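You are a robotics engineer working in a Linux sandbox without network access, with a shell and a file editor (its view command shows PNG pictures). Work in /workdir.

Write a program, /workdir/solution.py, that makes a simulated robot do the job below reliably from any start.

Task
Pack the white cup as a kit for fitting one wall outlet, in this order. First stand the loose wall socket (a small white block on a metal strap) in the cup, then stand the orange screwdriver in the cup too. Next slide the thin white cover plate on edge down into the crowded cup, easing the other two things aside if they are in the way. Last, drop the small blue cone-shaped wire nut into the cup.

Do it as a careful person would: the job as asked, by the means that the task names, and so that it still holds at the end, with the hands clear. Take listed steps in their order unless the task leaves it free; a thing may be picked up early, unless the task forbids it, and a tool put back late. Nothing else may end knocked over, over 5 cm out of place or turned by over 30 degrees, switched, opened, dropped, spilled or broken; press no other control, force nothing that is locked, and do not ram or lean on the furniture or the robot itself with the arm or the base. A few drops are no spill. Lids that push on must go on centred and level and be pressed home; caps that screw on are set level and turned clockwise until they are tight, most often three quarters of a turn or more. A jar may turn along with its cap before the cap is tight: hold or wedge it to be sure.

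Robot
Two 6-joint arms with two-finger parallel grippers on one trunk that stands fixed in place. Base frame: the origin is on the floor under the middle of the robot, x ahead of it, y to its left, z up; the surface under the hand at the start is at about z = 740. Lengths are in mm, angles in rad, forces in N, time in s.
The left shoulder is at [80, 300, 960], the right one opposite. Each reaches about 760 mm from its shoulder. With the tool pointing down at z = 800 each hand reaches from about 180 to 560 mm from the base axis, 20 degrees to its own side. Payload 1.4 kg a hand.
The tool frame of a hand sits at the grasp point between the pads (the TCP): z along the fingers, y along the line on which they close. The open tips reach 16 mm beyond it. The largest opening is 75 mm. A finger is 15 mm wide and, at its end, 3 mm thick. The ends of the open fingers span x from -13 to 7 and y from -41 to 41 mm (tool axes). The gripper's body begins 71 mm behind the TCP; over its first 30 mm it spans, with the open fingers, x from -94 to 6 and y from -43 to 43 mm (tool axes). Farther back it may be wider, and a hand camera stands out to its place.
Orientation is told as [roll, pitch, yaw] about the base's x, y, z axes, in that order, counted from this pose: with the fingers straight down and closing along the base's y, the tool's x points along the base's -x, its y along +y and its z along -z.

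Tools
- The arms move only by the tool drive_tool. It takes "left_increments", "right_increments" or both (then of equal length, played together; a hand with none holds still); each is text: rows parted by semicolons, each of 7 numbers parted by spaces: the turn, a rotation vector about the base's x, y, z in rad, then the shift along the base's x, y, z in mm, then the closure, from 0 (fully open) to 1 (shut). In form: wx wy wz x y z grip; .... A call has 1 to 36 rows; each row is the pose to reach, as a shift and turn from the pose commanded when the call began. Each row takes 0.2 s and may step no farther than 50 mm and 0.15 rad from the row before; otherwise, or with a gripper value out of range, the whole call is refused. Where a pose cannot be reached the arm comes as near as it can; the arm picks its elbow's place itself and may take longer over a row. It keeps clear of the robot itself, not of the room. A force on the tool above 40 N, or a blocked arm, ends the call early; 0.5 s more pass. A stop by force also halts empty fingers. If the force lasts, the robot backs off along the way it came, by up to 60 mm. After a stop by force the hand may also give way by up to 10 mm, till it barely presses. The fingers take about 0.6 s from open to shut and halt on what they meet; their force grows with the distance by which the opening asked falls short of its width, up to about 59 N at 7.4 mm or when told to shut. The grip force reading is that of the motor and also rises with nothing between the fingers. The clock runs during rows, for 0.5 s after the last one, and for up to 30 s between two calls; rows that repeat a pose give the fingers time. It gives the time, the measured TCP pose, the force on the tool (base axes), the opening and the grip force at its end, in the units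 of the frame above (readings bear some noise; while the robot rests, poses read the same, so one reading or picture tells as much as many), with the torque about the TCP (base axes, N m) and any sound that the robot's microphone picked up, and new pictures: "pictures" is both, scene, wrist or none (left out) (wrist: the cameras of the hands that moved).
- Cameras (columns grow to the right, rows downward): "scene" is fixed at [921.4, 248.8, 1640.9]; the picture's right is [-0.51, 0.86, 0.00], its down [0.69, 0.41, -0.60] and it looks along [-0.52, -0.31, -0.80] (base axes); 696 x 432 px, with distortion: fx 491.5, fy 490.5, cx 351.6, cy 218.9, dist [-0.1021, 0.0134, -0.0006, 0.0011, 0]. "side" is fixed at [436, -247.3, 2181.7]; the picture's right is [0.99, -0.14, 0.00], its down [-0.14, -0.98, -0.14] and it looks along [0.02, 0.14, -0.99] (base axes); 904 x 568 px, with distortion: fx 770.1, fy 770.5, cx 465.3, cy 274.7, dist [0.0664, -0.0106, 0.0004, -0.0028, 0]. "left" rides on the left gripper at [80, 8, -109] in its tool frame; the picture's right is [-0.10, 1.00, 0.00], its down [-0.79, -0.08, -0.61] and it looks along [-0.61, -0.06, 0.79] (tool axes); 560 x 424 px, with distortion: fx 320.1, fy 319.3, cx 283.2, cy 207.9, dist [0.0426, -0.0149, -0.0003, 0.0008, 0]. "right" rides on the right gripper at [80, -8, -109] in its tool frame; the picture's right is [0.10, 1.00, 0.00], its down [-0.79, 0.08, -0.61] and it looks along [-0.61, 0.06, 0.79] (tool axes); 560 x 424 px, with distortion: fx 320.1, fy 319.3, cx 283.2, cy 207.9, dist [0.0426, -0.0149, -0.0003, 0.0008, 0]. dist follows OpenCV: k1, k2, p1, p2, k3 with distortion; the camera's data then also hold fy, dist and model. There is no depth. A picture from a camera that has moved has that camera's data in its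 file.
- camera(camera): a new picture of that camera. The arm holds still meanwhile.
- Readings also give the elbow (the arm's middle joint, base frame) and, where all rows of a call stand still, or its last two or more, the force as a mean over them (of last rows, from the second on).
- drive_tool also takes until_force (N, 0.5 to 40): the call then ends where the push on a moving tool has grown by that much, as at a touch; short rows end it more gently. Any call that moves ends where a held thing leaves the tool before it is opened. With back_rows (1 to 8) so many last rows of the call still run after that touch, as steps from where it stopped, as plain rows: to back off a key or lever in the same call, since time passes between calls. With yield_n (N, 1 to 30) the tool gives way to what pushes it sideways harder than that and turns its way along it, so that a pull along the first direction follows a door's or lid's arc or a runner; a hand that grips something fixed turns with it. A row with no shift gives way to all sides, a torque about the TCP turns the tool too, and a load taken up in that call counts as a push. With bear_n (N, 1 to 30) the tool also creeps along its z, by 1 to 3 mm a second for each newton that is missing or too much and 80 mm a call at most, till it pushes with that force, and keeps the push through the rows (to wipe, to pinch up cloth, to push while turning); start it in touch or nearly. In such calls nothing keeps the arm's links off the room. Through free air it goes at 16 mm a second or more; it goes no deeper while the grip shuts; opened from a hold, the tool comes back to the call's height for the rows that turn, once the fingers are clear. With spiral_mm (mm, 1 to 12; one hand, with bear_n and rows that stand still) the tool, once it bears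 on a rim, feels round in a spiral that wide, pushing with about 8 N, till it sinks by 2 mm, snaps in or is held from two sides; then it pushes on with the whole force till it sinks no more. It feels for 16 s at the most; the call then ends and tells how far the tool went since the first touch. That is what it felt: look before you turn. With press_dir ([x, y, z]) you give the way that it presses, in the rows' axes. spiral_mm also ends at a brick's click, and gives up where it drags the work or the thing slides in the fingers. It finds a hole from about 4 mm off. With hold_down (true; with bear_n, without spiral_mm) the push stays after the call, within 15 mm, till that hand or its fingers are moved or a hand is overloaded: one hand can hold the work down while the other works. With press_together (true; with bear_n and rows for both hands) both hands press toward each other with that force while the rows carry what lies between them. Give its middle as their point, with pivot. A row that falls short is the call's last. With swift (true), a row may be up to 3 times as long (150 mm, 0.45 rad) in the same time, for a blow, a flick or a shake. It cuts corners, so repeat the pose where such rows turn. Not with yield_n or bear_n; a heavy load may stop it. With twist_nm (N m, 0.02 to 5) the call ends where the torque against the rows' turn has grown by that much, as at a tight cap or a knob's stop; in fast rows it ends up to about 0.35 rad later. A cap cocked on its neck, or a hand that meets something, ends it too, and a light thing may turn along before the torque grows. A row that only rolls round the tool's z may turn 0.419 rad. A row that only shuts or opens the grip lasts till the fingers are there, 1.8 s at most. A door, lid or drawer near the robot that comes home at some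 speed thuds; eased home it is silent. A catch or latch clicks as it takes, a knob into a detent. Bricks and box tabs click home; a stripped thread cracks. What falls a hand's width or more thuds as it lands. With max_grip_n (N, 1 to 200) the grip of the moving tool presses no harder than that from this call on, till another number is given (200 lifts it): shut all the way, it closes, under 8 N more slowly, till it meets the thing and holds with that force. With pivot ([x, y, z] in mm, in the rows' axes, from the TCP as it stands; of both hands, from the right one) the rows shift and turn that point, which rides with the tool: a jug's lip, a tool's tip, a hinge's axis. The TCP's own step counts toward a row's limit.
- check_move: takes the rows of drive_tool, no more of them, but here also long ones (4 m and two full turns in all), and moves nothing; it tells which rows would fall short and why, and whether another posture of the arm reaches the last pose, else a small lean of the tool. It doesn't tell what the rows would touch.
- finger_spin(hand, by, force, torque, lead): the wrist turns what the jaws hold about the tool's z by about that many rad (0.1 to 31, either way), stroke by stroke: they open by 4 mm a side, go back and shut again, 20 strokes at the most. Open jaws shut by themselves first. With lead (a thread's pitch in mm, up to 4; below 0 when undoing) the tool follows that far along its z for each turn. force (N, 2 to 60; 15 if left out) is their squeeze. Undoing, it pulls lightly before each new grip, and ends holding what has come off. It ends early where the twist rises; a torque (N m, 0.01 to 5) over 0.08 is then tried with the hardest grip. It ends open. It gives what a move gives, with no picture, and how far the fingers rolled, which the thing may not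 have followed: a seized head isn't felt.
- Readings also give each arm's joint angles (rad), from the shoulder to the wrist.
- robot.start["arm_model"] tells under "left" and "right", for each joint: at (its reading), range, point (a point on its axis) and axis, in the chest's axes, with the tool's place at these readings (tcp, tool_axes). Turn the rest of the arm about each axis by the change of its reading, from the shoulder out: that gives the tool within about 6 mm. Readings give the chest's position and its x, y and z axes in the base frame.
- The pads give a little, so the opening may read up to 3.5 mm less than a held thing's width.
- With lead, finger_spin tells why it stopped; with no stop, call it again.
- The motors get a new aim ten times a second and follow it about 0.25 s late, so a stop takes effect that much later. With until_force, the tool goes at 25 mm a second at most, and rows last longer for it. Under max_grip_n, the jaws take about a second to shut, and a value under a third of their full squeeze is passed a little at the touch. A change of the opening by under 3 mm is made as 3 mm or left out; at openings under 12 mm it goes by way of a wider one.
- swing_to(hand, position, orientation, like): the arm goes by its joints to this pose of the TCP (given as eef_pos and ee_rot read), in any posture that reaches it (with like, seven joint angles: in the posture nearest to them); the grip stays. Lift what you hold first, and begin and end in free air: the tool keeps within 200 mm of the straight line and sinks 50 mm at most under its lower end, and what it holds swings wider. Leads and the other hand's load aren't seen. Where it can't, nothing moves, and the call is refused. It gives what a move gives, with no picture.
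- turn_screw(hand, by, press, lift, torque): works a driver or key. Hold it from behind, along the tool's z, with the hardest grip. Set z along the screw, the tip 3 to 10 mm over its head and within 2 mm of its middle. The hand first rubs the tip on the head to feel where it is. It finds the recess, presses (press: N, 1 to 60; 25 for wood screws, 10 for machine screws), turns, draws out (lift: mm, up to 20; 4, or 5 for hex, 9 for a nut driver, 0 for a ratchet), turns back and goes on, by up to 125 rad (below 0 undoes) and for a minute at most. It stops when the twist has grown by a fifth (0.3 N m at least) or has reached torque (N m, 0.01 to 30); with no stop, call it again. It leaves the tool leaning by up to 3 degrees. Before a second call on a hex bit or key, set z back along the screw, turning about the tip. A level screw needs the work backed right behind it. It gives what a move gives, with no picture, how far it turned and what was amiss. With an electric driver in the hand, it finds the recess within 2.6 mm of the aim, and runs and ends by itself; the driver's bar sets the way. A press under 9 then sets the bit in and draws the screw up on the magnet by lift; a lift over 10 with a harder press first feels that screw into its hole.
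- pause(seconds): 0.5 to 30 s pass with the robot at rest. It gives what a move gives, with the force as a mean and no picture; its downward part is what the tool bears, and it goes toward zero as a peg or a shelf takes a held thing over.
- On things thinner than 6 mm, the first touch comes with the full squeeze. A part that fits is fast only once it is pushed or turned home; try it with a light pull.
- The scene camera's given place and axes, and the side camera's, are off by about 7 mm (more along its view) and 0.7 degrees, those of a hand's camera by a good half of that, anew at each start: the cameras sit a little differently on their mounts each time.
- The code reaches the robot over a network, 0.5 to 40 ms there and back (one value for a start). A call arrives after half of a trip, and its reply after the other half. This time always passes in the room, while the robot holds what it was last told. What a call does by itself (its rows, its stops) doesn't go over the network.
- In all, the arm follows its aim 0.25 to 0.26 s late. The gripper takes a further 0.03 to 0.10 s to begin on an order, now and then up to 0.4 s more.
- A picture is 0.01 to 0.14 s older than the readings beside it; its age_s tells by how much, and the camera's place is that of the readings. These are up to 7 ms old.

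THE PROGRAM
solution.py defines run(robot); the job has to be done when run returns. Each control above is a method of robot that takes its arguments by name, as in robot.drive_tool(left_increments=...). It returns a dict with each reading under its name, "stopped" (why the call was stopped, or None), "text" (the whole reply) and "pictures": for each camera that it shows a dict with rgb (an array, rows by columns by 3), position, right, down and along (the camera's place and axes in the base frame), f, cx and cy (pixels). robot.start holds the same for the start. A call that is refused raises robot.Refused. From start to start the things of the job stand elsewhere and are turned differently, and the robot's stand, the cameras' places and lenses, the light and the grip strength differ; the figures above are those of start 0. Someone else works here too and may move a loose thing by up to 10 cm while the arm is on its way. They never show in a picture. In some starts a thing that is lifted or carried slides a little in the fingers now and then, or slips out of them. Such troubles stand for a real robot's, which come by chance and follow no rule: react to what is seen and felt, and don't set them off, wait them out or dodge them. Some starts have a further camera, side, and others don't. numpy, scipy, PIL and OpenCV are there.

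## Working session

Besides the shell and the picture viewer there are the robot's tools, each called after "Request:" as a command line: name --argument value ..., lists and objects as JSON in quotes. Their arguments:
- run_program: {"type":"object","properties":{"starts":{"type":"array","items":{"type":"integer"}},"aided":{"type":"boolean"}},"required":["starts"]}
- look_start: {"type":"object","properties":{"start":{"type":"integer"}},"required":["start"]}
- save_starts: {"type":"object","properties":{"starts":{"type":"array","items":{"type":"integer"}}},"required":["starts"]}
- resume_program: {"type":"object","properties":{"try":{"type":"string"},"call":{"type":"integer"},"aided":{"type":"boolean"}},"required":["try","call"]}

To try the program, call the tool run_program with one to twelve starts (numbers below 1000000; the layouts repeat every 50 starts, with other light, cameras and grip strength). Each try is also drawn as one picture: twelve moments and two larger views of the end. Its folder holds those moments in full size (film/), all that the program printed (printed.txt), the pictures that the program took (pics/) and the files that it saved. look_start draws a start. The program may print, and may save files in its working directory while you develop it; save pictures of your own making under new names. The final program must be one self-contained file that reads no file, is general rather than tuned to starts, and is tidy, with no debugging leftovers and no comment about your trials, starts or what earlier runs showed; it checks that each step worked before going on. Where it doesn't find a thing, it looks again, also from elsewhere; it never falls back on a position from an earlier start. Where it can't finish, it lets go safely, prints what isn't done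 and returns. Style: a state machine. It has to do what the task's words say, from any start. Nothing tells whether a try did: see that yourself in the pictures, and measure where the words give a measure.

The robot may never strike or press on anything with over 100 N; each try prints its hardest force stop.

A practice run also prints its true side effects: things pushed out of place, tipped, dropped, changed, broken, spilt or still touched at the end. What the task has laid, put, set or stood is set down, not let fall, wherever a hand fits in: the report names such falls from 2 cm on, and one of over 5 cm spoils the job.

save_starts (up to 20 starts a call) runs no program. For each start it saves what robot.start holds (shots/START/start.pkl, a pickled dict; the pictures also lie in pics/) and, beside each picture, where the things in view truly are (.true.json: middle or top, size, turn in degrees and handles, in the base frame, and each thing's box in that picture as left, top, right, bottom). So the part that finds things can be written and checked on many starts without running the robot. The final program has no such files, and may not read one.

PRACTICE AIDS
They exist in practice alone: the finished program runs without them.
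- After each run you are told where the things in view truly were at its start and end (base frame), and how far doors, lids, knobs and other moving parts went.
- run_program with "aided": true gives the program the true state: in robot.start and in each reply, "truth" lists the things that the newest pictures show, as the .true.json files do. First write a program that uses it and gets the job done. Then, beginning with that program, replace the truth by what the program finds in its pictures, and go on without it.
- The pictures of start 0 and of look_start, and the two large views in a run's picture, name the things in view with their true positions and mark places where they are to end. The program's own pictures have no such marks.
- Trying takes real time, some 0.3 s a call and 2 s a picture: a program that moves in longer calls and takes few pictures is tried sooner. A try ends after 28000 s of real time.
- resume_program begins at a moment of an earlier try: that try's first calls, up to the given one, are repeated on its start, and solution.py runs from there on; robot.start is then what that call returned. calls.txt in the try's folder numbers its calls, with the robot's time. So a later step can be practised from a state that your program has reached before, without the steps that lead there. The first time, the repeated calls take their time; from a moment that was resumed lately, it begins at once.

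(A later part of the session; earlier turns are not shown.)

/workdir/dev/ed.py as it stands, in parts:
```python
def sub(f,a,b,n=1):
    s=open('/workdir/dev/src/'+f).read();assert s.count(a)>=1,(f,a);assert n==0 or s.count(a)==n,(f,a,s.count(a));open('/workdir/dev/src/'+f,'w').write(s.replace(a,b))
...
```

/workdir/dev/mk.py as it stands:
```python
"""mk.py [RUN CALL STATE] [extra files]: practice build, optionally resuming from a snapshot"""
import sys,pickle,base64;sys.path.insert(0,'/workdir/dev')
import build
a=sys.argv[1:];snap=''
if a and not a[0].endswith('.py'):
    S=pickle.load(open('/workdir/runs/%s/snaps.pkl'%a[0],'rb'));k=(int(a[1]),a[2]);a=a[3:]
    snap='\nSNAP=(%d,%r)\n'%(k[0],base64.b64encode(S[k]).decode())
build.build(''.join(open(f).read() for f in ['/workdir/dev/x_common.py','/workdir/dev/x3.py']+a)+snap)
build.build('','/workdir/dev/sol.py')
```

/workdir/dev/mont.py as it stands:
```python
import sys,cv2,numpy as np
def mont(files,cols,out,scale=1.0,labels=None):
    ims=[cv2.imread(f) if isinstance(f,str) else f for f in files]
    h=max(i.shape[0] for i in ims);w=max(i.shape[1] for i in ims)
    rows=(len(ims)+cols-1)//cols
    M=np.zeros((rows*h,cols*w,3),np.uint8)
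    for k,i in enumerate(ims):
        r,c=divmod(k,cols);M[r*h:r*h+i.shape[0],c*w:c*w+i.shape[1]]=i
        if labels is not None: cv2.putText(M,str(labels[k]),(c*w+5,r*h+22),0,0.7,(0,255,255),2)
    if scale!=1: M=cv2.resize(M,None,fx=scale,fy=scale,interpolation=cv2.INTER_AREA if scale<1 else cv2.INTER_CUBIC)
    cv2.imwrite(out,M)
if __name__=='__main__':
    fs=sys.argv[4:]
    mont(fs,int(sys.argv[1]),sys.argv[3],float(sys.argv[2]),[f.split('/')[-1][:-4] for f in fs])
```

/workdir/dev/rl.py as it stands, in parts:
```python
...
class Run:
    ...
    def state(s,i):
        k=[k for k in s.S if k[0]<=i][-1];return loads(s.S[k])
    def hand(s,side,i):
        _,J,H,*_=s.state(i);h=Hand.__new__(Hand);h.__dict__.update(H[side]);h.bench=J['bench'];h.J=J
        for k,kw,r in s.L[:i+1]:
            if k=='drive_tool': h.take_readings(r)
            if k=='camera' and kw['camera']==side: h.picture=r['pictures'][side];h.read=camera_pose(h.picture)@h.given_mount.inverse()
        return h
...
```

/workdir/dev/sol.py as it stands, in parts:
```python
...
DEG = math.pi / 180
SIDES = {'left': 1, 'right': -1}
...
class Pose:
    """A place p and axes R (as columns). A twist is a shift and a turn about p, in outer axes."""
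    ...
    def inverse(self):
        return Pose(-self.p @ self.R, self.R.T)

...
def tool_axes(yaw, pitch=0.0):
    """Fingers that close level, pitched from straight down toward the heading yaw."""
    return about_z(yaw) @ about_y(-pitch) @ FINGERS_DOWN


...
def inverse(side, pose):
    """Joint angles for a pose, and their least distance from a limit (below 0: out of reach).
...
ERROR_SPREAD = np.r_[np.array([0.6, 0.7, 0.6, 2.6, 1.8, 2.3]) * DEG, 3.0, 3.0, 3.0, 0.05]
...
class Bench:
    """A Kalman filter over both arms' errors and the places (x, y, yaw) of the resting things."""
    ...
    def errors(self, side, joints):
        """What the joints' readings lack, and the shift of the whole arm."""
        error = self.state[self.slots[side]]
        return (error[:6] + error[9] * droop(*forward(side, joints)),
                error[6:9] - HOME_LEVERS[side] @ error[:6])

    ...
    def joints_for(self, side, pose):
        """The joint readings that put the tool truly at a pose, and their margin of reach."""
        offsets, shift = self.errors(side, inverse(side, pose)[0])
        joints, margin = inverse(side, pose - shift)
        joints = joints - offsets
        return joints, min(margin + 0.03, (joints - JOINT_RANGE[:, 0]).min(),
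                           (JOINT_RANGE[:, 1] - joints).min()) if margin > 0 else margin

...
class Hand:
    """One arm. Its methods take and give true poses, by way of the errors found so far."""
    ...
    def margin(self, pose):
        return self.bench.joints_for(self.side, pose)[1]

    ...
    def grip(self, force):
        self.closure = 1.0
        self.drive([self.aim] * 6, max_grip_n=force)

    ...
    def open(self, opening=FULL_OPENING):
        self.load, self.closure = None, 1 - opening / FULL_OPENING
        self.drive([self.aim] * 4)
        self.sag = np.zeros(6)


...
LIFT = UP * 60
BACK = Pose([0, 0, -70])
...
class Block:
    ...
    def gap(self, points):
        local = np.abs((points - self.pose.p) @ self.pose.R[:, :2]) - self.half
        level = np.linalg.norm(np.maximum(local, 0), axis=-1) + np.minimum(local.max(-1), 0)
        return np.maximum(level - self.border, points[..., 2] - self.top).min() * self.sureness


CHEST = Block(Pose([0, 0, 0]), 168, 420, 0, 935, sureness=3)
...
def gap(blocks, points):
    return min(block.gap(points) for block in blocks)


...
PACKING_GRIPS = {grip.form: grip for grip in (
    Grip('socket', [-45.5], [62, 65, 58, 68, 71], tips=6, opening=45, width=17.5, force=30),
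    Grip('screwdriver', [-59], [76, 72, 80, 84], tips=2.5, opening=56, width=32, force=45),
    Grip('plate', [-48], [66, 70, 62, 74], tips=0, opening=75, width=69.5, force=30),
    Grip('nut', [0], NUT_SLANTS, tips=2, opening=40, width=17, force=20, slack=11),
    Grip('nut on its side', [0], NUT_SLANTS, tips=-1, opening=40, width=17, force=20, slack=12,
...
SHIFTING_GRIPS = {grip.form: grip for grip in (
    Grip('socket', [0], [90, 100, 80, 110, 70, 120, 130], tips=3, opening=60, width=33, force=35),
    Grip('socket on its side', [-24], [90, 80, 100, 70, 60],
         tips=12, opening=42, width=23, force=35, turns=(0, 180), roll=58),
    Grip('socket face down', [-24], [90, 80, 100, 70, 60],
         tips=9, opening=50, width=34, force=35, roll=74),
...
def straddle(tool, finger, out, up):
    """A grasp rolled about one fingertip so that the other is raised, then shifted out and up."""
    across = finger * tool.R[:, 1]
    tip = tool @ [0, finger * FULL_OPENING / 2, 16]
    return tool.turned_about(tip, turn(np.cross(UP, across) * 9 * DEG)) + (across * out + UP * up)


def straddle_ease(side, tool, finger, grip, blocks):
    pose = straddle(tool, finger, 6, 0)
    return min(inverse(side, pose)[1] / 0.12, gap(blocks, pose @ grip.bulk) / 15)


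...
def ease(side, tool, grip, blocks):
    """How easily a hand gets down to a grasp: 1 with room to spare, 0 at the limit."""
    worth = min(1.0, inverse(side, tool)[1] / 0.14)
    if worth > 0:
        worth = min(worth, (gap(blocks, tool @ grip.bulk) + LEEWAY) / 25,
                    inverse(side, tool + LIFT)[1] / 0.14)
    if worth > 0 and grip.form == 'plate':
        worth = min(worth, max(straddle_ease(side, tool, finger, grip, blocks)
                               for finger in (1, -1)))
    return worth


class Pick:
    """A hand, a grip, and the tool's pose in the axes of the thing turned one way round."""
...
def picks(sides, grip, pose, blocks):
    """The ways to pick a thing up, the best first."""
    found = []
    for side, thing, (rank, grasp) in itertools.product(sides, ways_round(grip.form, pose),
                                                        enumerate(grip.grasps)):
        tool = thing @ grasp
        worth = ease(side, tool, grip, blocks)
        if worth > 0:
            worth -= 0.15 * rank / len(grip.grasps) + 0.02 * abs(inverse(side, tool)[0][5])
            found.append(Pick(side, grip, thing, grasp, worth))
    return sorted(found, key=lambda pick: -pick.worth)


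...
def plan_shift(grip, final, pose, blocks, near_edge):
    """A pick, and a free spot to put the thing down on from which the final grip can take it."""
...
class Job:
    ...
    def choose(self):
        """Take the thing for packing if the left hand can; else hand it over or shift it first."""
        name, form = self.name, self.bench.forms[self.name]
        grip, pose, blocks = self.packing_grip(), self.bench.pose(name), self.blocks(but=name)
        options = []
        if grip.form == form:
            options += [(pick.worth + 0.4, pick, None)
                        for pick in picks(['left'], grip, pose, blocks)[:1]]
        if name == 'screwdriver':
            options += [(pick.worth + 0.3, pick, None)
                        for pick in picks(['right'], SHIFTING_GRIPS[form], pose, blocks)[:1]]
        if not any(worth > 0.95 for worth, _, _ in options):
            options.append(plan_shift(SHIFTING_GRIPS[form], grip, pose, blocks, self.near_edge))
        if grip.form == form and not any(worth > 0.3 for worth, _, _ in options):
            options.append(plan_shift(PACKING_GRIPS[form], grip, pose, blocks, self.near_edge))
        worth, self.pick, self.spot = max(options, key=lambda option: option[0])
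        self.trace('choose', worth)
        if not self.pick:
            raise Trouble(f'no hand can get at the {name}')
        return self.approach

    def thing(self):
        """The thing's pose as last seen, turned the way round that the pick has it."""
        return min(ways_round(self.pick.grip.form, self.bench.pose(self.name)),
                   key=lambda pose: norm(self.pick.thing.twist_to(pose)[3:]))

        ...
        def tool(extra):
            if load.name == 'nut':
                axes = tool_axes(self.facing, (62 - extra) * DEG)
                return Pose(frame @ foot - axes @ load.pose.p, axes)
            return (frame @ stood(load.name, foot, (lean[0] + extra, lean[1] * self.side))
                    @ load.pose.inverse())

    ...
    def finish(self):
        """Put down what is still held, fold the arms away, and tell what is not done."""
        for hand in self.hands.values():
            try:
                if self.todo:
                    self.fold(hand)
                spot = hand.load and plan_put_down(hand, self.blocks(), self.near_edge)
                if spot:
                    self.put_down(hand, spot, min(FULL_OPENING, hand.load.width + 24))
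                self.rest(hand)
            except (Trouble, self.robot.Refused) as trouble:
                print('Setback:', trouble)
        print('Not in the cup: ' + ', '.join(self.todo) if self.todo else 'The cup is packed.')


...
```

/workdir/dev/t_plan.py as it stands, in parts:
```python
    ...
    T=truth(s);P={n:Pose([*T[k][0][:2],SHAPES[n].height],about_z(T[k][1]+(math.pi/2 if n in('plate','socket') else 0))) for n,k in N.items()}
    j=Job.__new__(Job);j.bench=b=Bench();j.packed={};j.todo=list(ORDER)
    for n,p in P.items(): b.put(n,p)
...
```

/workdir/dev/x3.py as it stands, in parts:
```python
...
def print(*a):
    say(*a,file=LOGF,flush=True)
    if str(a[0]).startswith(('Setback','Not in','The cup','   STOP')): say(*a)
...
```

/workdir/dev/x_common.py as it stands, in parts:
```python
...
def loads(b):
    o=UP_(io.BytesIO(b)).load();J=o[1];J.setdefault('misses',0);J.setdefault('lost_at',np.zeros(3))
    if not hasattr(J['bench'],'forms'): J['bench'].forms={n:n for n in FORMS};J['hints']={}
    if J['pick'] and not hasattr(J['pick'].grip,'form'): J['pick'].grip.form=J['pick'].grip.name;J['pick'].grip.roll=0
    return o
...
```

```bash
cd /workdir && cat dev/rl.py; cat dev/truths.py; cat dev/x_common.py | head -120
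```

```text
"""helpers to read practice logs"""
import sys,pickle;sys.path.insert(0,'/workdir/dev')
exec(open('/workdir/dev/sol.py').read());exec(open('/workdir/dev/x_common.py').read())
from mont import mont
def overlay(pic,v,rows,pad=25,size=420,dots=True,box=None):
    px,n=v.edges(rows);a=v.agreement(rows,px,n,v.field(0));sh=v.shows(rows[:,:3])
    h,w=pic['rgb'].shape[:2]
    lo=np.clip(px.min(0)-pad,0,[w-20,h-20]).astype(int);hi=np.clip(px.max(0)+pad,lo+20,[w,h]).astype(int)
    if box: lo,hi=np.array(box[:2]),np.array(box[2:])
    im=(255*(pic['rgb'][lo[1]:hi[1],lo[0]:hi[0],::-1]/255)**.7).astype(np.uint8);k=size/max(im.shape[:2])
    im=cv2.resize(im,None,fx=k,fy=k,interpolation=cv2.INTER_CUBIC)
    for p,s,q in zip((px-lo+.5)*k-.5,a,sh):
        if dots: cv2.circle(im,(int(round(p[0])),int(round(p[1]))),1,(255,0,0) if not q else (0,220,0) if s>.4 else (0,200,255) if s>-.2 else (0,0,255),-1)
    return im
def rdp(r,s):
    a,p,y=r[s+'_ee_rot'];return Pose(r[s+'_eef_pos'],about_z(y)@about_y(p)@about_x(a)@FINGERS_DOWN)
class Run:
    def __init__(s,name):
        s.name=name;s.L=pickle.load(open('/workdir/runs/%s/log.pkl'%name,'rb'));s.S=pickle.load(open('/workdir/runs/%s/snaps.pkl'%name,'rb'));s.T=open('/workdir/runs/%s/trace.txt'%name).read().split('\n')
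    def state(s,i):
        k=[k for k in s.S if k[0]<=i][-1];return loads(s.S[k])
    def hand(s,side,i):
        _,J,H,*_=s.state(i);h=Hand.__new__(Hand);h.__dict__.update(H[side]);h.bench=J['bench'];h.J=J
        for k,kw,r in s.L[:i+1]:
            if k=='drive_tool': h.take_readings(r)
            if k=='camera' and kw['camera']==side: h.picture=r['pictures'][side];h.read=camera_pose(h.picture)@h.given_mount.inverse()
        return h
    def truth(s,i,name):
        for k,kw,r in s.L[i::-1]:
            for t in r.get('truth') or []:
                c=t.get('centre',t.get('top'))
                if TN.get(t['name'])==name and not(name=='nut' and 753.5<c[2]<757 and c[0]>590 and c[1]>240): return t
    def calls(s,tag):
        return [int(l.split()[0][1:]) for l in s.T if l.strip().startswith('#') and l.split()[1]==tag]
    def name_at(s,i): return s.state(i)[1]['todo'][0]
import pickle,json,glob,numpy as np
NM={'wash cup':'cup','brush cup':'cup','unfitted wall receptacle':'socket','cross screwdriver':'driver','outlet cover plate':'plate','wire nut':'nut','flagging tape':'tape','laser level':'laser'}
def pick(things,T=None):
    T={} if T is None else T
    for t in things:
        if t['name']=='wire nut' and t['centre'][2]>753.5 and t['centre'][2]<757 and t['centre'][0]>590 and t['centre'][1]>240: continue
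        if t['name'] in NM: T[NM[t['name']]]=(np.array(t.get('centre',t.get('top'))),np.radians(t['yaw']))
    return T
def truth(s):
    T={}
    for f in glob.glob(f'/workdir/shots/{s}/pics/*.true.json'): pick(json.load(open(f))['things'],T)
    return T

import re

# ===== practice only =====
import pickle, os
np.set_printoptions(precision=1, suppress=True, linewidth=200)
TN={'wash cup':'cup','brush cup':'cup','unfitted wall receptacle':'socket','cross screwdriver':'screwdriver','outlet cover plate':'plate','wire nut':'nut'}
import io
class PK(pickle.Pickler):
    def persistent_id(s,o): return o.__name__ if isinstance(o,type) and globals().get(o.__name__) is o else None
class UP_(pickle.Unpickler):
    def persistent_load(s,n): return globals()[n]
def dumps(o): f=io.BytesIO();PK(f).dump(o);return f.getvalue()
def loads(b):
    o=UP_(io.BytesIO(b)).load();J=o[1];J.setdefault('misses',0);J.setdefault('lost_at',np.zeros(3))
    if not hasattr(J['bench'],'forms'): J['bench'].forms={n:n for n in FORMS};J['hints']={}
    if J['pick'] and not hasattr(J['pick'].grip,'form'): J['pick'].grip.form=J['pick'].grip.name;J['pick'].grip.roll=0
    return o
class Spy:
    def __init__(s,robot):
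        s.rb=robot;s.start=robot.start;s.Refused=robot.Refused;s.log=[('start',{},robot.start)];s.T={};s.raw={};s.note(robot.start);s.last=robot.start
    def note(s,r):
        for t in r.get('truth') or []:
            if t['name'] not in TN: continue
            c=t.get('centre',t.get('top'));n=TN[t['name']]
            if n=='nut' and 753.5<c[2]<757 and c[0]>590 and c[1]>240 and t.get('tilt',0)<2: continue
            s.raw[n]=t;s.T[n]=Pose([c[0],c[1],RIM if n=='cup' else c[2]],about_z((t['yaw']+(90 if n in('plate','socket') else 0))*DEG))
    def __getattr__(s,k):
        def f(**kw):
            r=getattr(s.rb,k)(**kw);s.log.append((k,kw,r));s.note(r)
            if 'clock' in r: s.last=r
            if r.get('stopped'): print('   STOP',len(s.log)-1,r['stopped'])
            return r
        return f
    def tell(s,tag,*names):
        s.camera(camera='side' if 'side' in s.start['pictures'] else 'scene')
        if not s.raw: return
        for n in names:
            t=s.raw[n];c=np.array(t.get('centre',t.get('top')))
            print('   T',tag,n,c if n=='cup' else c-np.r_[s.T['cup'].p[:2],0],'yaw',t['yaw'],'tilt',t.get('tilt'),t.get('foot_top_z'))
    snaps={}
    def snap(s,job,k):
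        H={n:{a:b for a,b in h.__dict__.items() if a not in('robot','picture')} for n,h in job.hands.items()}
        J={a:b for a,b in job.__dict__.items() if a not in('robot','hands','left','right') and not callable(b)}
        o=job.bench.__dict__.pop('observe',None)
        s.snaps[len(s.log)-1+s.base,k]=dumps((k,J,H,s.T,s.raw,{n:{a:(b.shape if a=='rgb' else b) for a,b in h.picture.items()} for n,h in job.hands.items()},list(s.start['pictures'])))
        if o: job.bench.observe=o
    base=0
    def save(s): pickle.dump(s.log,open('log.pkl','wb'));pickle.dump(s.snaps,open('snaps.pkl','wb'))

SNAP=None
def restore(cls,spy):
    import base64
    spy.base,data=SNAP;k,J,H,spy.T,spy.raw,P,cams=loads(base64.b64decode(data))
    job=cls.__new__(cls);job.__dict__.update(J);job.robot=spy;job.hands={};spy.start=dict(spy.start,pictures=dict.fromkeys(cams))
    for n,d in H.items():
        h=job.hands[n]=Hand.__new__(Hand);h.__dict__.update(d);h.robot=spy;h.picture=dict(P[n],rgb=np.zeros(P[n]['rgb'],np.uint8))
    job.left,job.right=job.hands['left'],job.hands['right'];job.first=k
    return job
```

```bash
cd /workdir && cat > /tmp/r.py <<'E'
exec(open('/workdir/dev/rl.py').read())
for n,c in (('048_start4040',11),('048_start40',11),('037_start2000',11),('038_start3008',11)):
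    R=Run(n)
    ks=[k for k in R.S if k[1]=='approach']
    k=ks[0];st=loads(R.S[k]);J=st[1];b=J['bench'];p=J['pick'];tool=p.thing@p.grasp
    print(n,k,'tool',tool.p,'worth',p.worth)
    for t in (tool,tool+LIFT):
        j,m=inverse('left',t);j2,m2=b.joints_for('left',t)
        print('   plain',j/DEG,'%.3f'%m,'calibrated',j2/DEG,'%.3f'%m2,'shift',b.errors('left',j)[1],b.errors('left',j)[0]/DEG)
E
python3 /tmp/r.py
```

```text
048_start4040 (11, 'approach') tool [551.2 185.9 760. ] worth 0.9701175782166283
   plain [ 13.8  66.1  52.   52.8  94.1 -24.2] 0.215 calibrated [ 12.5  74.8  34.5  66.4  95.9 -22.3] 0.095 shift [-22.4  -6.5   3.6] [-0.   0.5  0.  -5.2 -1.6 -3.2]
   plain [ 13.8  62.4  45.3  63.1  94.1 -24.2] 0.148 calibrated [ 12.5  77.   16.2  82.4  95.9 -22.3] 0.031 shift [-22.4  -6.5   3.6] [-0.   0.5  0.  -5.2 -1.6 -3.2]
048_start40 (11, 'approach') tool [549.2 185.8 760. ] worth 0.9700631438488273
   plain [ 13.8  65.4  53.3  52.1  94.2 -24.4] 0.229 calibrated [ 13.2  73.6  36.6  65.5  94.6 -21.2] 0.109 shift [-21.9  -4.1   2.8] [-0.3  0.5  0.1 -5.3 -0.2 -4.1]
   plain [ 13.8  61.7  46.8  62.4  94.2 -24.4] 0.162 calibrated [ 13.2  73.3  23.4  78.9  94.6 -21.2] 0.045 shift [-21.9  -4.1   2.8] [-0.3  0.5  0.1 -5.3 -0.2 -4.1]
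037_start2000 (11, 'approach') tool [534.4 246.5 759. ] worth 0.9982298542909482
   plain [ 6.  72.7 40.  67.3 90.   5.1] 0.103 calibrated [ 5.3 74.7 36.  70.3 92.1  5.1] 0.105 shift [-4.7 -7.   4.6] [-0.1  0.4  0.2 -1.6 -2.1 -0.8]
   plain [ 6.  70.8 30.1 79.1 90.   5.1] 0.041 calibrated [ 5.3 73.8 24.2 83.  92.1  5.1] 0.047 shift [-4.7 -7.   4.6] [-0.1  0.4  0.2 -1.6 -2.1 -0.8]
038_start3008 (11, 'approach') tool [507.  441.2 765.7] worth 0.887638648734856
   plain [-29.1  71.6  47.5  70.3 110.   64.1] 0.168 calibrated [-28.2  73.8  43.6  73.9 110.1  62.6] 0.163 shift [-6.8  1.8  2. ] [-0.3 -0.   0.  -2.1 -0.1  2. ]
   plain [-29.1  67.   42.9  79.6 110.   64.1] 0.127 calibrated [-28.2  69.4  38.6  83.3 110.1  62.6] 0.082 shift [-6.8  1.8  2. ] [-0.3 -0.   0.  -2.1 -0.1  2. ]
```

```bash
cd /workdir && cat dev/ed.py; grep -n "ease(\|picks(\|plan_shift(\|plan_put_down(" dev/src/*.py dev/x*.py | grep -v "^dev/src_"; cat > /tmp/t.py <<'E'
exec(open('/workdir/dev/rl.py').read())
import time
b=Bench();p=Pose([450,200,760],tool_axes(0,0))
for f in (lambda:inverse('left',p),lambda:b.joints_for('left',p)):
    t=time.time()
    for _ in range(300): f()
    print((time.time()-t)/300*1000,'ms')
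E
python3 /tmp/t.py; time python3 dev/t_plan.py 0 1 4 35 40
```

```text
def sub(f,a,b,n=1):
    s=open('/workdir/dev/src/'+f).read();assert s.count(a)>=1,(f,a);assert n==0 or s.count(a)==n,(f,a,s.count(a));open('/workdir/dev/src/'+f,'w').write(s.replace(a,b))
def between(f,a,b,new):
    s=open('/workdir/dev/src/'+f).read();i=s.index(a);j=s.index(b,i) if b else len(s);open('/workdir/dev/src/'+f,'w').write(s[:i]+new+s[j:])
G,S,V,B,H,P,J='01_geometry.py 02_shapes.py 03_vision.py 04_bench.py 05_hand.py 06_plan.py 07_job.py'.split()
dev/src/06_plan.py:168:    def release(self, spot, grasp):
dev/src/06_plan.py:203:def straddle_ease(side, tool, finger, grip, blocks):
dev/src/06_plan.py:215:def ease(side, tool, grip, blocks):
dev/src/06_plan.py:222:        worth = min(worth, max(straddle_ease(side, tool, finger, grip, blocks)
dev/src/06_plan.py:234:def picks(sides, grip, pose, blocks):
dev/src/06_plan.py:240:        worth = ease(side, tool, grip, blocks)
dev/src/06_plan.py:258:def plan_shift(grip, final, pose, blocks, near_edge):
dev/src/06_plan.py:261:    holds = picks(SIDES, grip, pose, blocks)[:10]
dev/src/06_plan.py:270:            worth = min(ease('left', spot @ final.grasps[0], final, blocks),
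dev/src/06_plan.py:274:                end = grip.release(end, hold.grasp)
dev/src/06_plan.py:275:                both = min(worth, hold.worth, ease(hold.side, end @ hold.grasp, grip, blocks),
dev/src/06_plan.py:282:def plan_put_down(hand, blocks, near_edge):
dev/src/06_plan.py:291:                    and ease(hand.side, tool, SHIFTING_GRIPS['plate'], blocks) > 0.5):
dev/src/07_job.py:304:                        for pick in picks(['left'], grip, pose, blocks)[:1]]
dev/src/07_job.py:307:                        for pick in picks(['right'], SHIFTING_GRIPS[form], pose, blocks)[:1]]
dev/src/07_job.py:309:            options.append(plan_shift(SHIFTING_GRIPS[form], grip, pose, blocks, self.near_edge))
dev/src/07_job.py:311:            options.append(plan_shift(PACKING_GRIPS[form], grip, pose, blocks, self.near_edge))
dev/src/07_job.py:370:        finger = max((1, -1), key=lambda finger: straddle_ease(
dev/src/07_job.py:660:                spot = hand.load and plan_put_down(hand, self.blocks(), self.near_edge)
0.024671554565429688 ms
0.38986603418986004 ms
(array([-0.3, -0.3,  2. ,  1. ,  1.6,  0. ]), np.float64(0.5244873959156215)) 212.5407475752287
 0 cup 685,-1 side +1 | soc 0.98 l ->527,250 | scr 1.26 r | pla 0.98 r ->477,-20 | nut 1.40 l
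 1 cup 617,90 side +1 | soc 0.92 l ->501,370 | scr 1.27 r | pla 1.00 l ->401,100 | nut 1.40 l
 4 cup 448,171 side -1 | soc 0.55 l ->416,400 | scr 1.28 r | pla 1.27 l | nut 1.40 l
35 cup 491,100 side +1 | soc 1.26 l | scr 1.27 r | pla 0.58 l ->440,250 | nut 1.39 l
40 cup 649,-63 side -1 | soc 0.93 l ->452,190 | scr 1.27 r | pla 1.37 l | nut 1.40 l
real	0m1.376s
user	0m1.457s
sys	0m0.016s
```

```bash
cd /workdir && python3 - <<'E'
exec(open('dev/ed.py').read())
sub(P,'''def straddle_ease(side, tool, finger, grip, blocks):
    pose = straddle(tool, finger, 6, 0)
    return min(inverse(side, pose)[1] / 0.12,''','''def straddle_ease(hand, tool, finger, grip, blocks):
    pose = straddle(tool, finger, 6, 0)
    return min(hand.margin(pose) / 0.12,''')
sub(P,'def ease(side, tool, grip, blocks):','def ease(hand, tool, grip, blocks):')
sub(P,'worth = min(1.0, inverse(side, tool)[1] / 0.14)','worth = min(1.0, hand.margin(tool) / 0.14)')
sub(P,'''                    inverse(side, tool + LIFT)[1] / 0.14)''','''                    hand.margin(tool + LIFT) / 0.14)''')
sub(P,'max(straddle_ease(side, tool','max(straddle_ease(hand, tool')
sub(P,'def picks(sides, grip','def picks(hands, grip')
sub(P,'''    for side, thing, (rank, grasp) in itertools.product(sides, ways''','''    for hand, thing, (rank, grasp) in itertools.product(hands, ways''')
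sub(P,'worth = ease(side, tool, grip, blocks)','worth = ease(hand, tool, grip, blocks)')
sub(P,'''            worth -= 0.15 * rank / len(grip.grasps) + 0.02 * abs(inverse(side, tool)[0][5])
            found.append(Pick(side, grip''','''            worth -= 0.15 * rank / len(grip.grasps) + 0.02 * abs(inverse(hand.side, tool)[0][5])
            found.append(Pick(hand.side, grip''')
sub(P,'def plan_shift(grip, final, pose, blocks, near_edge):','def plan_shift(hands, grip, final, pose, blocks, near_edge):')
sub(P,'holds = picks(SIDES, grip','holds = picks(hands.values(), grip')
sub(P,"worth = min(ease('left', spot","worth = min(ease(hands['left'], spot")
sub(P,'''                both = min(worth, hold.worth, ease(hold.side, end @ hold.grasp, grip, blocks),
                           CHEST.gap(end @ hold.grasp @ BACK @ grip.bulk) / 22)''','''                tool = end @ hold.grasp
                both = min(worth, hold.worth, ease(hands[hold.side], tool, grip, blocks),
                           CHEST.gap(tool @ BACK @ grip.bulk) / 22)''')
sub(P,'ease(hand.side, tool, SHIFTING','ease(hand, tool, SHIFTING')
sub(J,"picks(['left'], grip","picks([self.left], grip")
sub(J,"picks(['right'], SHIFTING","picks([self.right], SHIFTING")
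sub(J,'''            options.append(plan_shift(SHIFTING_GRIPS[form], grip, pose, blocks, self.near_edge))''','''            options.append(shifted(SHIFTING_GRIPS[form]))''')
sub(J,'''            options.append(plan_shift(PACKING_GRIPS[form], grip, pose, blocks, self.near_edge))''','''            options.append(shifted(PACKING_GRIPS[form]))''')
sub(J,'''        options = []
        if grip.form == form:
''','''
        def shifted(first_grip):
            return plan_shift(self.hands, first_grip, grip, pose, blocks, self.near_edge)

        options = []
        if grip.form == form:
''')
sub(J,'''straddle_ease(
            hand.side, tool''','''straddle_ease(
            hand, tool''')
E
sed -i "s/j=Job.__new__(Job);j.bench=b=Bench();/j=Job.__new__(Job);j.bench=b=Bench();ERR(b,s);j.hands={k:mkh(k,b) for k in SIDES};j.left,j.right=j.hands.values();/" dev/t_plan.py
python3 - <<'E'
s=open('/workdir/dev/t_plan.py').read()
s=s.replace("import time\n","""import time,os
def mkh(k,b):
    h=Hand.__new__(Hand);h.side=k;h.bench=b;return h
def ERR(b,s):
    if os.environ.get('SEED'):
        r=np.random.default_rng(int(os.environ['SEED'])*100+s);b.state[:20]+=r.normal(size=20)*np.r_[ERROR_SPREAD,ERROR_SPREAD]
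""")
open('/workdir/dev/t_plan.py','w').write(s)
E
python3 dev/mk.py; time python3 dev/t_plan.py $(seq 0 49) > /tmp/plan_after.txt; diff <(head -41 /tmp/plan_before.txt) <(head -41 /tmp/plan_after.txt) | grep '^>' | head -50; tail -10 /tmp/plan_after.txt
```

```text
>  4 cup 448,171 side -1 | soc 0.55 l ->416,370 | scr 1.28 r | pla 1.26 l | nut 1.40 l
>  8 cup 591,68 side -1 | soc 1.31 l | scr 1.27 r | pla 1.36 l | nut 1.40 l
> 18 cup 538,46 side +1 | soc 0.99 l ->431,370 | scr 1.28 r | pla 0.98 r ->381,40 | nut 1.40 l
> 24 cup 647,60 side +1 | soc 0.97 l ->547,220 | scr 1.27 r | pla 0.99 l ->447,40 | nut 1.40 l
> 33 cup 672,43 side +1 | soc 1.17 l | scr 1.18 r | pla 0.97 l ->498,40 | nut 1.40 l
40 cup 649,-63 side -1 | soc 0.95 l ->452,190 | scr 1.27 r | pla 1.37 l | nut 1.40 l
41 cup 657,25 side +1 | soc 1.37 l | scr 1.30 r | pla 0.98 r ->433,-20 | nut 1.40 l
42 cup 594,144 side -1 | soc 1.37 l | scr 1.27 r | pla 1.36 l | nut 1.40 l
43 cup 541,104 side -1 | soc 1.38 l | scr 1.28 r | pla 0.96 l ->396,-20 | nut 1.30 l
44 cup 638,156 side +1 | soc 1.03 l | scr 1.27 r | pla 1.37 l | nut 1.40 l
45 cup 653,92 side +1 | soc 0.99 l ->390,370 | scr 1.27 r | pla 0.99 l ->440,130 | nut 1.40 l
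46 cup 539,-117 side -1 | soc 1.37 l | scr 1.27 r | pla 0.99 l ->302,-20 | nut 1.40 l
47 cup 419,141 side +1 | soc 1.39 l | scr 1.27 r | pla 0.86 l ->345,280 | nut 1.38 l
48 cup 505,59 side +1 | soc 1.37 l | scr 1.28 r | pla 0.93 l ->369,40 | nut 1.40 l
49 cup 650,71 side +1 | soc 1.37 l | scr 1.30 r | pla 0.99 l ->425,100 | nut 1.40 l
real	0m25.641s
user	0m25.387s
sys	0m0.065s
```

```bash
cd /workdir && nproc; for s in 1 2 3 4 5 6; do (SEED=$s python3 dev/t_plan.py $(seq 0 49) > /tmp/plan_s$s.txt 2>&1 &) ; done; sleep 100; wc -l /tmp/plan_s?.txt; grep -h -E "NONE| 0\.[0-7][0-9] " /tmp/plan_s?.txt | sort -n
```

```text
2
   51 /tmp/plan_s1.txt
   51 /tmp/plan_s2.txt
   51 /tmp/plan_s3.txt
   51 /tmp/plan_s4.txt
   51 /tmp/plan_s5.txt
   51 /tmp/plan_s6.txt
  306 total
 4 cup 448,171 side -1 | soc 0.55 l ->416,370 | scr 1.28 r | pla 1.00 l | nut 1.40 l
 4 cup 448,171 side -1 | soc 0.55 l ->416,370 | scr 1.28 r | pla 1.25 l | nut 1.40 l
 4 cup 448,171 side -1 | soc 0.55 l ->416,370 | scr 1.28 r | pla 1.26 l | nut 1.40 l
 4 cup 448,171 side -1 | soc 0.55 l ->416,370 | scr 1.28 r | pla 1.30 l | nut 1.40 l
 4 cup 448,171 side -1 | soc 0.55 l ->416,400 | scr 1.28 r | pla 1.33 l | nut 1.40 l
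35 cup 491,100 side +1 | soc 1.04 l | scr 1.27 r | pla 0.58 l ->440,250 | nut 1.39 l
35 cup 491,100 side +1 | soc 1.04 l | scr 1.27 r | pla 0.58 l ->440,250 | nut 1.39 l
35 cup 491,100 side +1 | soc 1.06 l | scr 1.27 r | pla 0.58 l ->440,250 | nut 1.39 l
35 cup 491,100 side +1 | soc 1.26 l | scr 1.27 r | pla 0.58 l ->440,250 | nut 1.39 l
35 cup 491,100 side +1 | soc 1.26 l | scr 1.27 r | pla 0.58 l ->440,250 | nut 1.39 l
35 cup 491,100 side +1 | soc 1.29 l | scr 1.27 r | pla 0.58 l ->440,250 | nut 1.39 l
```

```bash
cd /workdir && python3 - <<'E'
exec(open('dev/ed.py').read())
sub(J,'''        print('Not in the cup: ' + ', '.join(self.todo) if self.todo else 'The cup is packed.')''','''        print('Not seen to be packed: ' + ', '.join(self.todo) if self.todo
              else 'The cup is packed.')''')
E
grep -rn "Not in the cup" dev/*.py dev/*.sh | grep -v "final_\|sol.py"; python3 dev/mk.py
```

```text
(no output)
```

Request:
run_program --starts '[4040,40,2000,3008,4004,4035]' --aided true

```text
start 4040: the program ran to its end; ended at 335 s after 205 calls; force stops 0; side effects: none; picture: runs/050_start4040/film.png
truly, at the start (base frame, mm): unfitted wall receptacle middle [556.0, 185.0, 752.0], turned 52.0 degrees; wash cup top [649.0, -63.0, 744.0], turned 159.0 degrees; cross screwdriver middle [377.0, -385.0, 755.0], turned 33.0 degrees; outlet cover plate middle [504.0, 31.0, 743.0], turned -58.0 degrees; wire nut middle [603.0, 71.0, 752.0], turned -16.0 degrees; laser level switch middle [574.0, -389.0, 841.0], turned to -0.0 degrees (shut 0.0, open 44.0); laser level middle [580.0, -400.0, 787.0], turned -75.0 degrees; flagging tape middle [510.0, -140.0, 755.0], turned -90.0 degrees; wire nut middle [654.0, 374.0, 755.0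], turned -97.0 degrees; stud finder middle [420.0, -580.0, 756.0], turned 70.0 degrees; wire nut middle [682.0, 342.0, 755.0], turned -87.0 degrees; stud finder switch middle [405.0, -620.0, 778.0], turned to -0.0 degrees (shut 0.0, open 44.0); wire nut middle [654.0, 469.0, 755.0], turned -180.0 degrees; wire nut middle [710.0, 311.0, 755.0], turned -171.0 degrees; wire nut middle [682.0, 438.0, 755.0], turned -175.0 degrees; electrical box middle [580.0, -580.0, 775.0], turned -40.0 degrees
truly, at the end (base frame, mm): unfitted wall receptacle middle [675.0, -74.0, 795.0], turned 56.0 degrees; wash cup top [657.0, -66.0, 744.0], turned 156.0 degrees; cross screwdriver middle [658.0, -85.0, 833.0], turned 58.0 degrees; outlet cover plate middle [646.0, -60.0, 801.0], turned 60.0 degrees; wire nut middle [669.0, -43.0, 792.0], turned 178.0 degrees; laser level switch middle [574.0, -389.0, 841.0], turned to -0.0 degrees (shut 0.0, open 44.0); pendulum lock middle [539.0, -390.0, 787.0], turned to -0.0 degrees (shut 0.0, open 44.0); stud finder middle [420.0, -580.0, 756.0], turned 70.0 degrees; stud finder switch middle [405.0, -620.0, 778.0], turned to -0.0 degrees (shut 0.0, open 44.0); laser level middle [580.0, -400.0, 787.0], turned -75.0 degrees; flagging tape middle [510.0, -140.0, 755.0], turned -90.0 degrees; electrical box middle [580.0, -580.0, 775.0], turned -40.0 degrees; wire nut middle [654.0, 374.0, 755.0], turned -97.0 degrees; wire nut middle [654.0, 469.0, 755.0], turned -180.0 degrees
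truly, parts that move: laser level switch turns from 0 (shut) to 44 (open) degrees: -0 at the start, -0 to -0 on the way, -0 at the end; stud finder switch turns from 0 (shut) to 44 (open) degrees: -0 at the start, -0 to -0 on the way, -0 at the end; pendulum lock turns from 0 (shut) to 44 (open) degrees: -0 at the start, -0 to -0 on the way, -0 at the end; voltage pen switch turns from 0 (shut) to 44 (open) degrees: -0 at the start, -0 to -0 on the way, -0 at the end; print button slides from 0 (shut) to 3 (open) mm: -0 at the start, -0 to -0 on the way, -0 at the end; label dial turns from 0 (shut) to 120 (open) degrees: 0 at the start, 0 to 0 on the way, 0 at the end
The cup is packed.

start 40: the program ran to its end; ended at 352 s after 208 calls; force stops 0; side effects: none; picture: runs/050_start40/film.png
truly, at the start (base frame, mm): unfitted wall receptacle middle [556.0, 185.0, 752.0], turned 52.0 degrees; wash cup top [649.0, -63.0, 744.0], turned 159.0 degrees; cross screwdriver middle [377.0, -385.0, 755.0], turned 33.0 degrees; outlet cover plate middle [504.0, 31.0, 743.0], turned -58.0 degrees; wire nut middle [603.0, 71.0, 752.0], turned -16.0 degrees; pendulum lock middle [539.0, -390.0, 787.0], turned to -0.0 degrees (shut 0.0, open 44.0); laser level switch middle [574.0, -389.0, 841.0], turned to -0.0 degrees (shut 0.0, open 44.0); laser level middle [580.0, -400.0, 787.0], turned -75.0 degrees; flagging tape middle [510.0, -140.0, 755.0], turned -90.0 degrees; wire nut middle [654.0, 374.0, 755.0], turned -97.0 degrees; stud finder middle [420.0, -580.0, 756.0], turned 70.0 degrees; wire nut middle [682.0, 342.0, 755.0], turned -87.0 degrees; wire nut middle [654.0, 469.0, 755.0], turned -180.0 degrees; stud finder switch middle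 [405.0, -620.0, 778.0], turned to -0.0 degrees (shut 0.0, open 44.0); wire nut middle [710.0, 311.0, 755.0], turned -171.0 degrees; wire nut middle [682.0, 438.0, 755.0], turned -175.0 degrees
truly, at the end (base frame, mm): unfitted wall receptacle middle [673.0, -72.0, 796.0], turned 53.0 degrees; wash cup top [654.0, -64.0, 744.0], turned 155.0 degrees; cross screwdriver middle [654.0, -82.0, 833.0], turned 59.0 degrees; outlet cover plate middle [643.0, -58.0, 801.0], turned 62.0 degrees; wire nut middle [667.0, -44.0, 782.0], turned 100.0 degrees; laser level switch middle [574.0, -389.0, 841.0], turned to -0.0 degrees (shut 0.0, open 44.0); pendulum lock middle [539.0, -390.0, 787.0], turned to -0.0 degrees (shut 0.0, open 44.0); stud finder middle [420.0, -580.0, 756.0], turned 70.0 degrees; stud finder switch middle [405.0, -620.0, 778.0], turned to -0.0 degrees (shut 0.0, open 44.0); laser level middle [580.0, -400.0, 787.0], turned -75.0 degrees; flagging tape middle [510.0, -140.0, 755.0], turned -90.0 degrees; electrical box middle [580.0, -580.0, 775.0], turned -40.0 degrees; wire nut middle [654.0, 374.0, 755.0], turned -97.0 degrees; wire nut middle [654.0, 469.0, 755.0], turned -180.0 degrees
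truly, parts that move: pendulum lock turns from 0 (shut) to 44 (open) degrees: -0 at the start, -0 to -0 on the way, -0 at the end; laser level switch turns from 0 (shut) to 44 (open) degrees: -0 at the start, -0 to -0 on the way, -0 at the end; stud finder switch turns from 0 (shut) to 44 (open) degrees: -0 at the start, -0 to -0 on the way, -0 at the end; voltage pen switch turns from 0 (shut) to 44 (open) degrees: -0 at the start, -0 to -0 on the way, -0 at the end; print button slides from 0 (shut) to 3 (open) mm: -0 at the start, -0 to -0 on the way, -0 at the end; label dial turns from 0 (shut) to 120 (open) degrees: 0 at the start, 0 to 0 on the way, 0 at the end; label printer switch turns from 0 (shut) to 44 (open) degrees: 0 at the start, 0 to 0 on the way, 0 at the end
The cup is packed.

start 2000: the program ran to its end; ended at 405 s after 223 calls; force stops 0; side effects: none; picture: runs/050_start2000/film.png
truly, at the start (base frame, mm): unfitted wall receptacle middle [534.0, 245.0, 752.0], turned 89.0 degrees; wash cup top [685.0, -1.0, 744.0], turned -170.0 degrees; cross screwdriver middle [498.0, -368.0, 755.0], turned 60.0 degrees; outlet cover plate middle [466.0, -64.0, 743.0], turned -87.0 degrees; wire nut middle [539.0, 88.0, 752.0], turned -148.0 degrees; flagging tape middle [510.0, -208.0, 755.0], turned -90.0 degrees; pendulum lock middle [589.0, -390.0, 787.0], turned to -0.0 degrees (shut 0.0, open 44.0); laser level switch middle [624.0, -389.0, 841.0], turned to -0.0 degrees (shut 0.0, open 44.0); laser level middle [630.0, -400.0, 787.0], turned -75.0 degrees; stud finder middle [470.0, -580.0, 756.0], turned 70.0 degrees; wire nut middle [704.0, 374.0, 755.0], turned -97.0 degrees; stud finder switch middle [455.0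, -620.0, 778.0], turned to -0.0 degrees (shut 0.0, open 44.0); wire nut middle [732.0, 342.0, 755.0], turned -87.0 degrees; wire nut middle [704.0, 469.0, 755.0], turned -180.0 degrees; electrical box middle [630.0, -580.0, 775.0], turned -40.0 degrees; wire nut middle [732.0, 438.0, 755.0], turned -175.0 degrees
truly, at the end (base frame, mm): unfitted wall receptacle middle [704.0, -16.0, 796.0], turned -120.0 degrees; wash cup top [685.0, -4.0, 744.0], turned -169.0 degrees; cross screwdriver middle [700.0, 5.0, 833.0], turned -116.0 degrees; outlet cover plate middle [675.0, 2.0, 801.0], turned 61.0 degrees; flagging tape middle [510.0, -208.0, 755.0], turned -90.0 degrees; pendulum lock middle [589.0, -390.0, 787.0], turned to -0.0 degrees (shut 0.0, open 44.0); laser level switch middle [624.0, -389.0, 841.0], turned to -0.0 degrees (shut 0.0, open 44.0); stud finder middle [470.0, -580.0, 756.0], turned 70.0 degrees; stud finder switch middle [455.0, -620.0, 778.0], turned to -0.0 degrees (shut 0.0, open 44.0); laser level middle [630.0, -400.0, 787.0], turned -75.0 degrees
truly, parts that move: pendulum lock turns from 0 (shut) to 44 (open) degrees: -0 at the start, -0 to -0 on the way, -0 at the end; laser level switch turns from 0 (shut) to 44 (open) degrees: -0 at the start, -0 to -0 on the way, -0 at the end; stud finder switch turns from 0 (shut) to 44 (open) degrees: -0 at the start, -0 to -0 on the way, -0 at the end; voltage pen switch turns from 0 (shut) to 44 (open) degrees: -0 at the start, -0 to -0 on the way, -0 at the end; print button slides from 0 (shut) to 3 (open) mm: -0 at the start, -0 to -0 on the way, -0 at the end; label dial turns from 0 (shut) to 120 (open) degrees: 0 at the start, 0 to 0 on the way, 0 at the end; label printer switch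 turns from 0 (shut) to 44 (open) degrees: 0 at the start, 0 to 0 on the way, 0 at the end
Setback: the socket is not seen where it was
Setback: the socket is not seen where it was
Setback: the fingers did not close on the nut as they should
The cup is packed.

start 3008: the program ran to its end; ended at 291 s after 164 calls; force stops 0; side effects: none; picture: runs/050_start3008/film.png
truly, at the start (base frame, mm): unfitted wall receptacle middle [512.0, 386.0, 752.0], turned -175.0 degrees; wash cup top [591.0, 68.0, 744.0], turned -147.0 degrees; cross screwdriver middle [401.0, -158.0, 755.0], turned 107.0 degrees; outlet cover plate middle [445.0, 66.0, 743.0], turned 117.0 degrees; wire nut middle [586.0, 206.0, 752.0], turned -25.0 degrees; pendulum lock middle [589.0, -390.0, 787.0], turned to -0.0 degrees (shut 0.0, open 44.0); laser level switch middle [624.0, -389.0, 841.0], turned to -0.0 degrees (shut 0.0, open 44.0); laser level middle [630.0, -400.0, 787.0], turned -75.0 degrees; flagging tape middle [510.0, -79.0, 755.0], turned -90.0 degrees; stud finder middle [470.0, -580.0, 756.0], turned 70.0 degrees; electrical box middle [630.0, -580.0, 775.0], turned -40.0 degrees; brush cup middle [591.0, 68.0, 795.0], turned -147.0 degrees; nine-volt battery middle [700.0, 550.0, 748.0], turned -77.0 degrees
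truly, at the end (base frame, mm): unfitted wall receptacle middle [618.0, 60.0, 796.0], turned -119.0 degrees; wash cup top [598.0, 67.0, 744.0], turned -151.0 degrees; cross screwdriver middle [600.0, 49.0, 833.0], turned 68.0 degrees; outlet cover plate middle [590.0, 70.0, 801.0], turned -112.0 degrees; pendulum lock middle [589.0, -390.0, 787.0], turned to -0.0 degrees (shut 0.0, open 44.0); laser level switch middle [624.0, -389.0, 841.0], turned to -0.0 degrees (shut 0.0, open 44.0); stud finder middle [470.0, -580.0, 756.0], turned 70.0 degrees; stud finder switch middle [455.0, -620.0, 778.0], turned to -0.0 degrees (shut 0.0, open 44.0); laser level middle [630.0, -400.0, 787.0], turned -75.0 degrees; flagging tape middle [510.0, -79.0, 755.0], turned -90.0 degrees
truly, parts that move: pendulum lock turns from 0 (shut) to 44 (open) degrees: -0 at the start, -0 to -0 on the way, -0 at the end; laser level switch turns from 0 (shut) to 44 (open) degrees: -0 at the start, -0 to -0 on the way, -0 at the end; voltage pen switch turns from 0 (shut) to 44 (open) degrees: -0 at the start, -0 to -0 on the way, -0 at the end; print button slides from 0 (shut) to 3 (open) mm: -0 at the start, -0 to -0 on the way, -0 at the end; label dial turns from 0 (shut) to 120 (open) degrees: 0 at the start, 0 to 0 on the way, 0 at the end; stud finder switch turns from 0 (shut) to 44 (open) degrees: -0 at the start, -0 to -0 on the way, -0 at the end
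The cup is packed.

start 4004: the program ran to its end; ended at 368 s after 204 calls; force stops 0; side effects: none; picture: runs/050_start4004/film.png
truly, at the start (base frame, mm): unfitted wall receptacle middle [424.0, 350.0, 752.0], turned -94.0 degrees; cross screwdriver middle [348.0, -294.0, 755.0], turned 24.0 degrees; outlet cover plate middle [289.0, 11.0, 743.0], turned 172.0 degrees; wire nut middle [398.0, 301.0, 752.0], turned 50.0 degrees; brush cup middle [448.0, 171.0, 795.0], turned -66.0 degrees; laser level switch middle [524.0, -439.0, 841.0], turned to -0.0 degrees (shut 0.0, open 44.0); pendulum lock middle [489.0, -440.0, 787.0], turned to -0.0 degrees (shut 0.0, open 44.0); laser level middle [530.0, -450.0, 787.0], turned -75.0 degrees; wire nut middle [604.0, 324.0, 755.0], turned -97.0 degrees; wire nut middle [632.0, 292.0, 755.0], turned -87.0 degrees; flagging tape middle [410.0, -58.0, 755.0], turned -90.0 degrees; wire nut middle [632.0, 388.0, 755.0], turned -175.0 degrees; wire nut middle [632.0, 419.0, 755.0], turned -88.0 degrees; wire nut middle [660.0, 261.0, 755.0], turned -171.0 degrees; wire nut middle [660.0, 356.0, 755.0], turned -173.0 degrees; parts tray middle [660.0, 340.0, 754.0], turned -90.0 degrees
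truly, at the end (base frame, mm): unfitted wall receptacle middle [473.0, 161.0, 796.0], turned -109.0 degrees; wash cup top [452.0, 168.0, 744.0], turned -68.0 degrees; cross screwdriver middle [455.0, 150.0, 833.0], turned 73.0 degrees; outlet cover plate middle [443.0, 171.0, 801.0], turned -107.0 degrees; laser level switch middle [524.0, -439.0, 841.0], turned to -0.0 degrees (shut 0.0, open 44.0); pendulum lock middle [489.0, -440.0, 787.0], turned to -0.0 degrees (shut 0.0, open 44.0); laser level middle [530.0, -450.0, 787.0], turned -75.0 degrees; brush cup middle [452.0, 168.0, 795.0], turned -68.0 degrees; stud finder middle [370.0, -630.0, 756.0], turned 70.0 degrees; stud finder switch middle [355.0, -670.0, 778.0], turned to -0.0 degrees (shut 0.0, open 44.0); wire nut middle [604.0, 324.0, 755.0], turned -97.0 degrees; wire nut middle [604.0, 419.0, 755.0], turned -180.0 degrees; flagging tape middle [410.0, -58.0, 755.0], turned -90.0 degrees; nine-volt battery middle [600.0, 500.0, 748.0], turned -77.0 degrees; wire nut middle [632.0, 388.0, 755.0], turned -175.0 degrees; wire nut middle [632.0, 419.0, 755.0], turned -88.0 degrees
truly, parts that move: laser level switch turns from 0 (shut) to 44 (open) degrees: -0 at the start, -0 to -0 on the way, -0 at the end; pendulum lock turns from 0 (shut) to 44 (open) degrees: -0 at the start, -0 to -0 on the way, -0 at the end; stud finder switch turns from 0 (shut) to 44 (open) degrees: -0 at the start, -0 to -0 on the way, -0 at the end; voltage pen switch turns from 0 (shut) to 44 (open) degrees: -0 at the start, -0 to -0 on the way, -0 at the end; battery cover turns from 0 (shut) to 110 (open) degrees: -0 at the start, -0 to -0 on the way, -0 at the end
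   STOP 124 stopped in row 5 (left hand): the held thing left the tool; the commanded pose is now the measured one
Setback: the plate slipped out of the left hand
The cup is packed.

start 4035: the program ran to its end; ended at 429 s after 218 calls; force stops 0; side effects: none; picture: runs/050_start4035/film.png
truly, at the start (base frame, mm): unfitted wall receptacle middle [459.0, 255.0, 752.0], turned -31.0 degrees; wash cup top [491.0, 100.0, 744.0], turned -133.0 degrees; cross screwdriver middle [444.0, -241.0, 755.0], turned 93.0 degrees; outlet cover plate middle [452.0, -10.0, 743.0], turned -90.0 degrees; wire nut middle [623.0, 181.0, 752.0], turned 80.0 degrees; pendulum lock middle [589.0, -390.0, 787.0], turned to -0.0 degrees (shut 0.0, open 44.0); brush cup middle [491.0, 100.0, 795.0], turned -133.0 degrees; laser level switch middle [624.0, -389.0, 841.0], turned to -0.0 degrees (shut 0.0, open 44.0); flagging tape middle [542.0, -140.0, 755.0], turned -90.0 degrees; laser level middle [630.0, -400.0, 787.0], turned -75.0 degrees; stud finder middle [470.0, -580.0, 756.0], turned 70.0 degrees; stud finder switch middle [455.0, -620.0, 778.0], turned to -0.0 degrees (shut 0.0, open 44.0); wire nut middle [704.0, 374.0, 755.0], turned -97.0 degrees; wire nut middle [732.0, 342.0, 755.0], turned -87.0 degrees; electrical box middle [630.0, -580.0, 775.0], turned -40.0 degrees; wire nut middle [760.0, 311.0, 755.0], turned -171.0 degrees
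truly, at the end (base frame, mm): unfitted wall receptacle middle [519.0, 89.0, 796.0], turned 64.0 degrees; wash cup top [498.0, 98.0, 744.0], turned -131.0 degrees; cross screwdriver middle [514.0, 108.0, 833.0], turned -119.0 degrees; outlet cover plate middle [491.0, 102.0, 801.0], turned 61.0 degrees; wire nut middle [485.0, 115.0, 750.0], turned -10.0 degrees; pendulum lock middle [589.0, -390.0, 787.0], turned to -0.0 degrees (shut 0.0, open 44.0); laser level switch middle [624.0, -389.0, 841.0], turned to -0.0 degrees (shut 0.0, open 44.0); stud finder middle [470.0, -580.0, 756.0], turned 70.0 degrees; stud finder switch middle [455.0, -620.0, 778.0], turned to -0.0 degrees (shut 0.0, open 44.0); brush cup middle [498.0, 98.0, 795.0], turned -131.0 degrees; laser level middle [630.0, -400.0, 787.0], turned -75.0 degrees; flagging tape middle [542.0, -140.0, 755.0], turned -90.0 degrees
truly, parts that move: pendulum lock turns from 0 (shut) to 44 (open) degrees: -0 at the start, -0 to -0 on the way, -0 at the end; laser level switch turns from 0 (shut) to 44 (open) degrees: -0 at the start, -0 to -0 on the way, -0 at the end; stud finder switch turns from 0 (shut) to 44 (open) degrees: -0 at the start, -0 to -0 on the way, -0 at the end; voltage pen switch turns from 0 (shut) to 44 (open) degrees: -0 at the start, -0 to -0 on the way, -0 at the end
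   STOP 23 stopped in row 6 (left hand): the held thing left the tool; the commanded pose is now the measured one
Setback: the socket slipped out of the left hand
   STOP 115 stopped in row 5 (left hand): the held thing left the tool; the commanded pose is now the measured one
Setback: the plate slipped out of the left hand
Setback: the nut is not seen where it was
The cup is packed.
```

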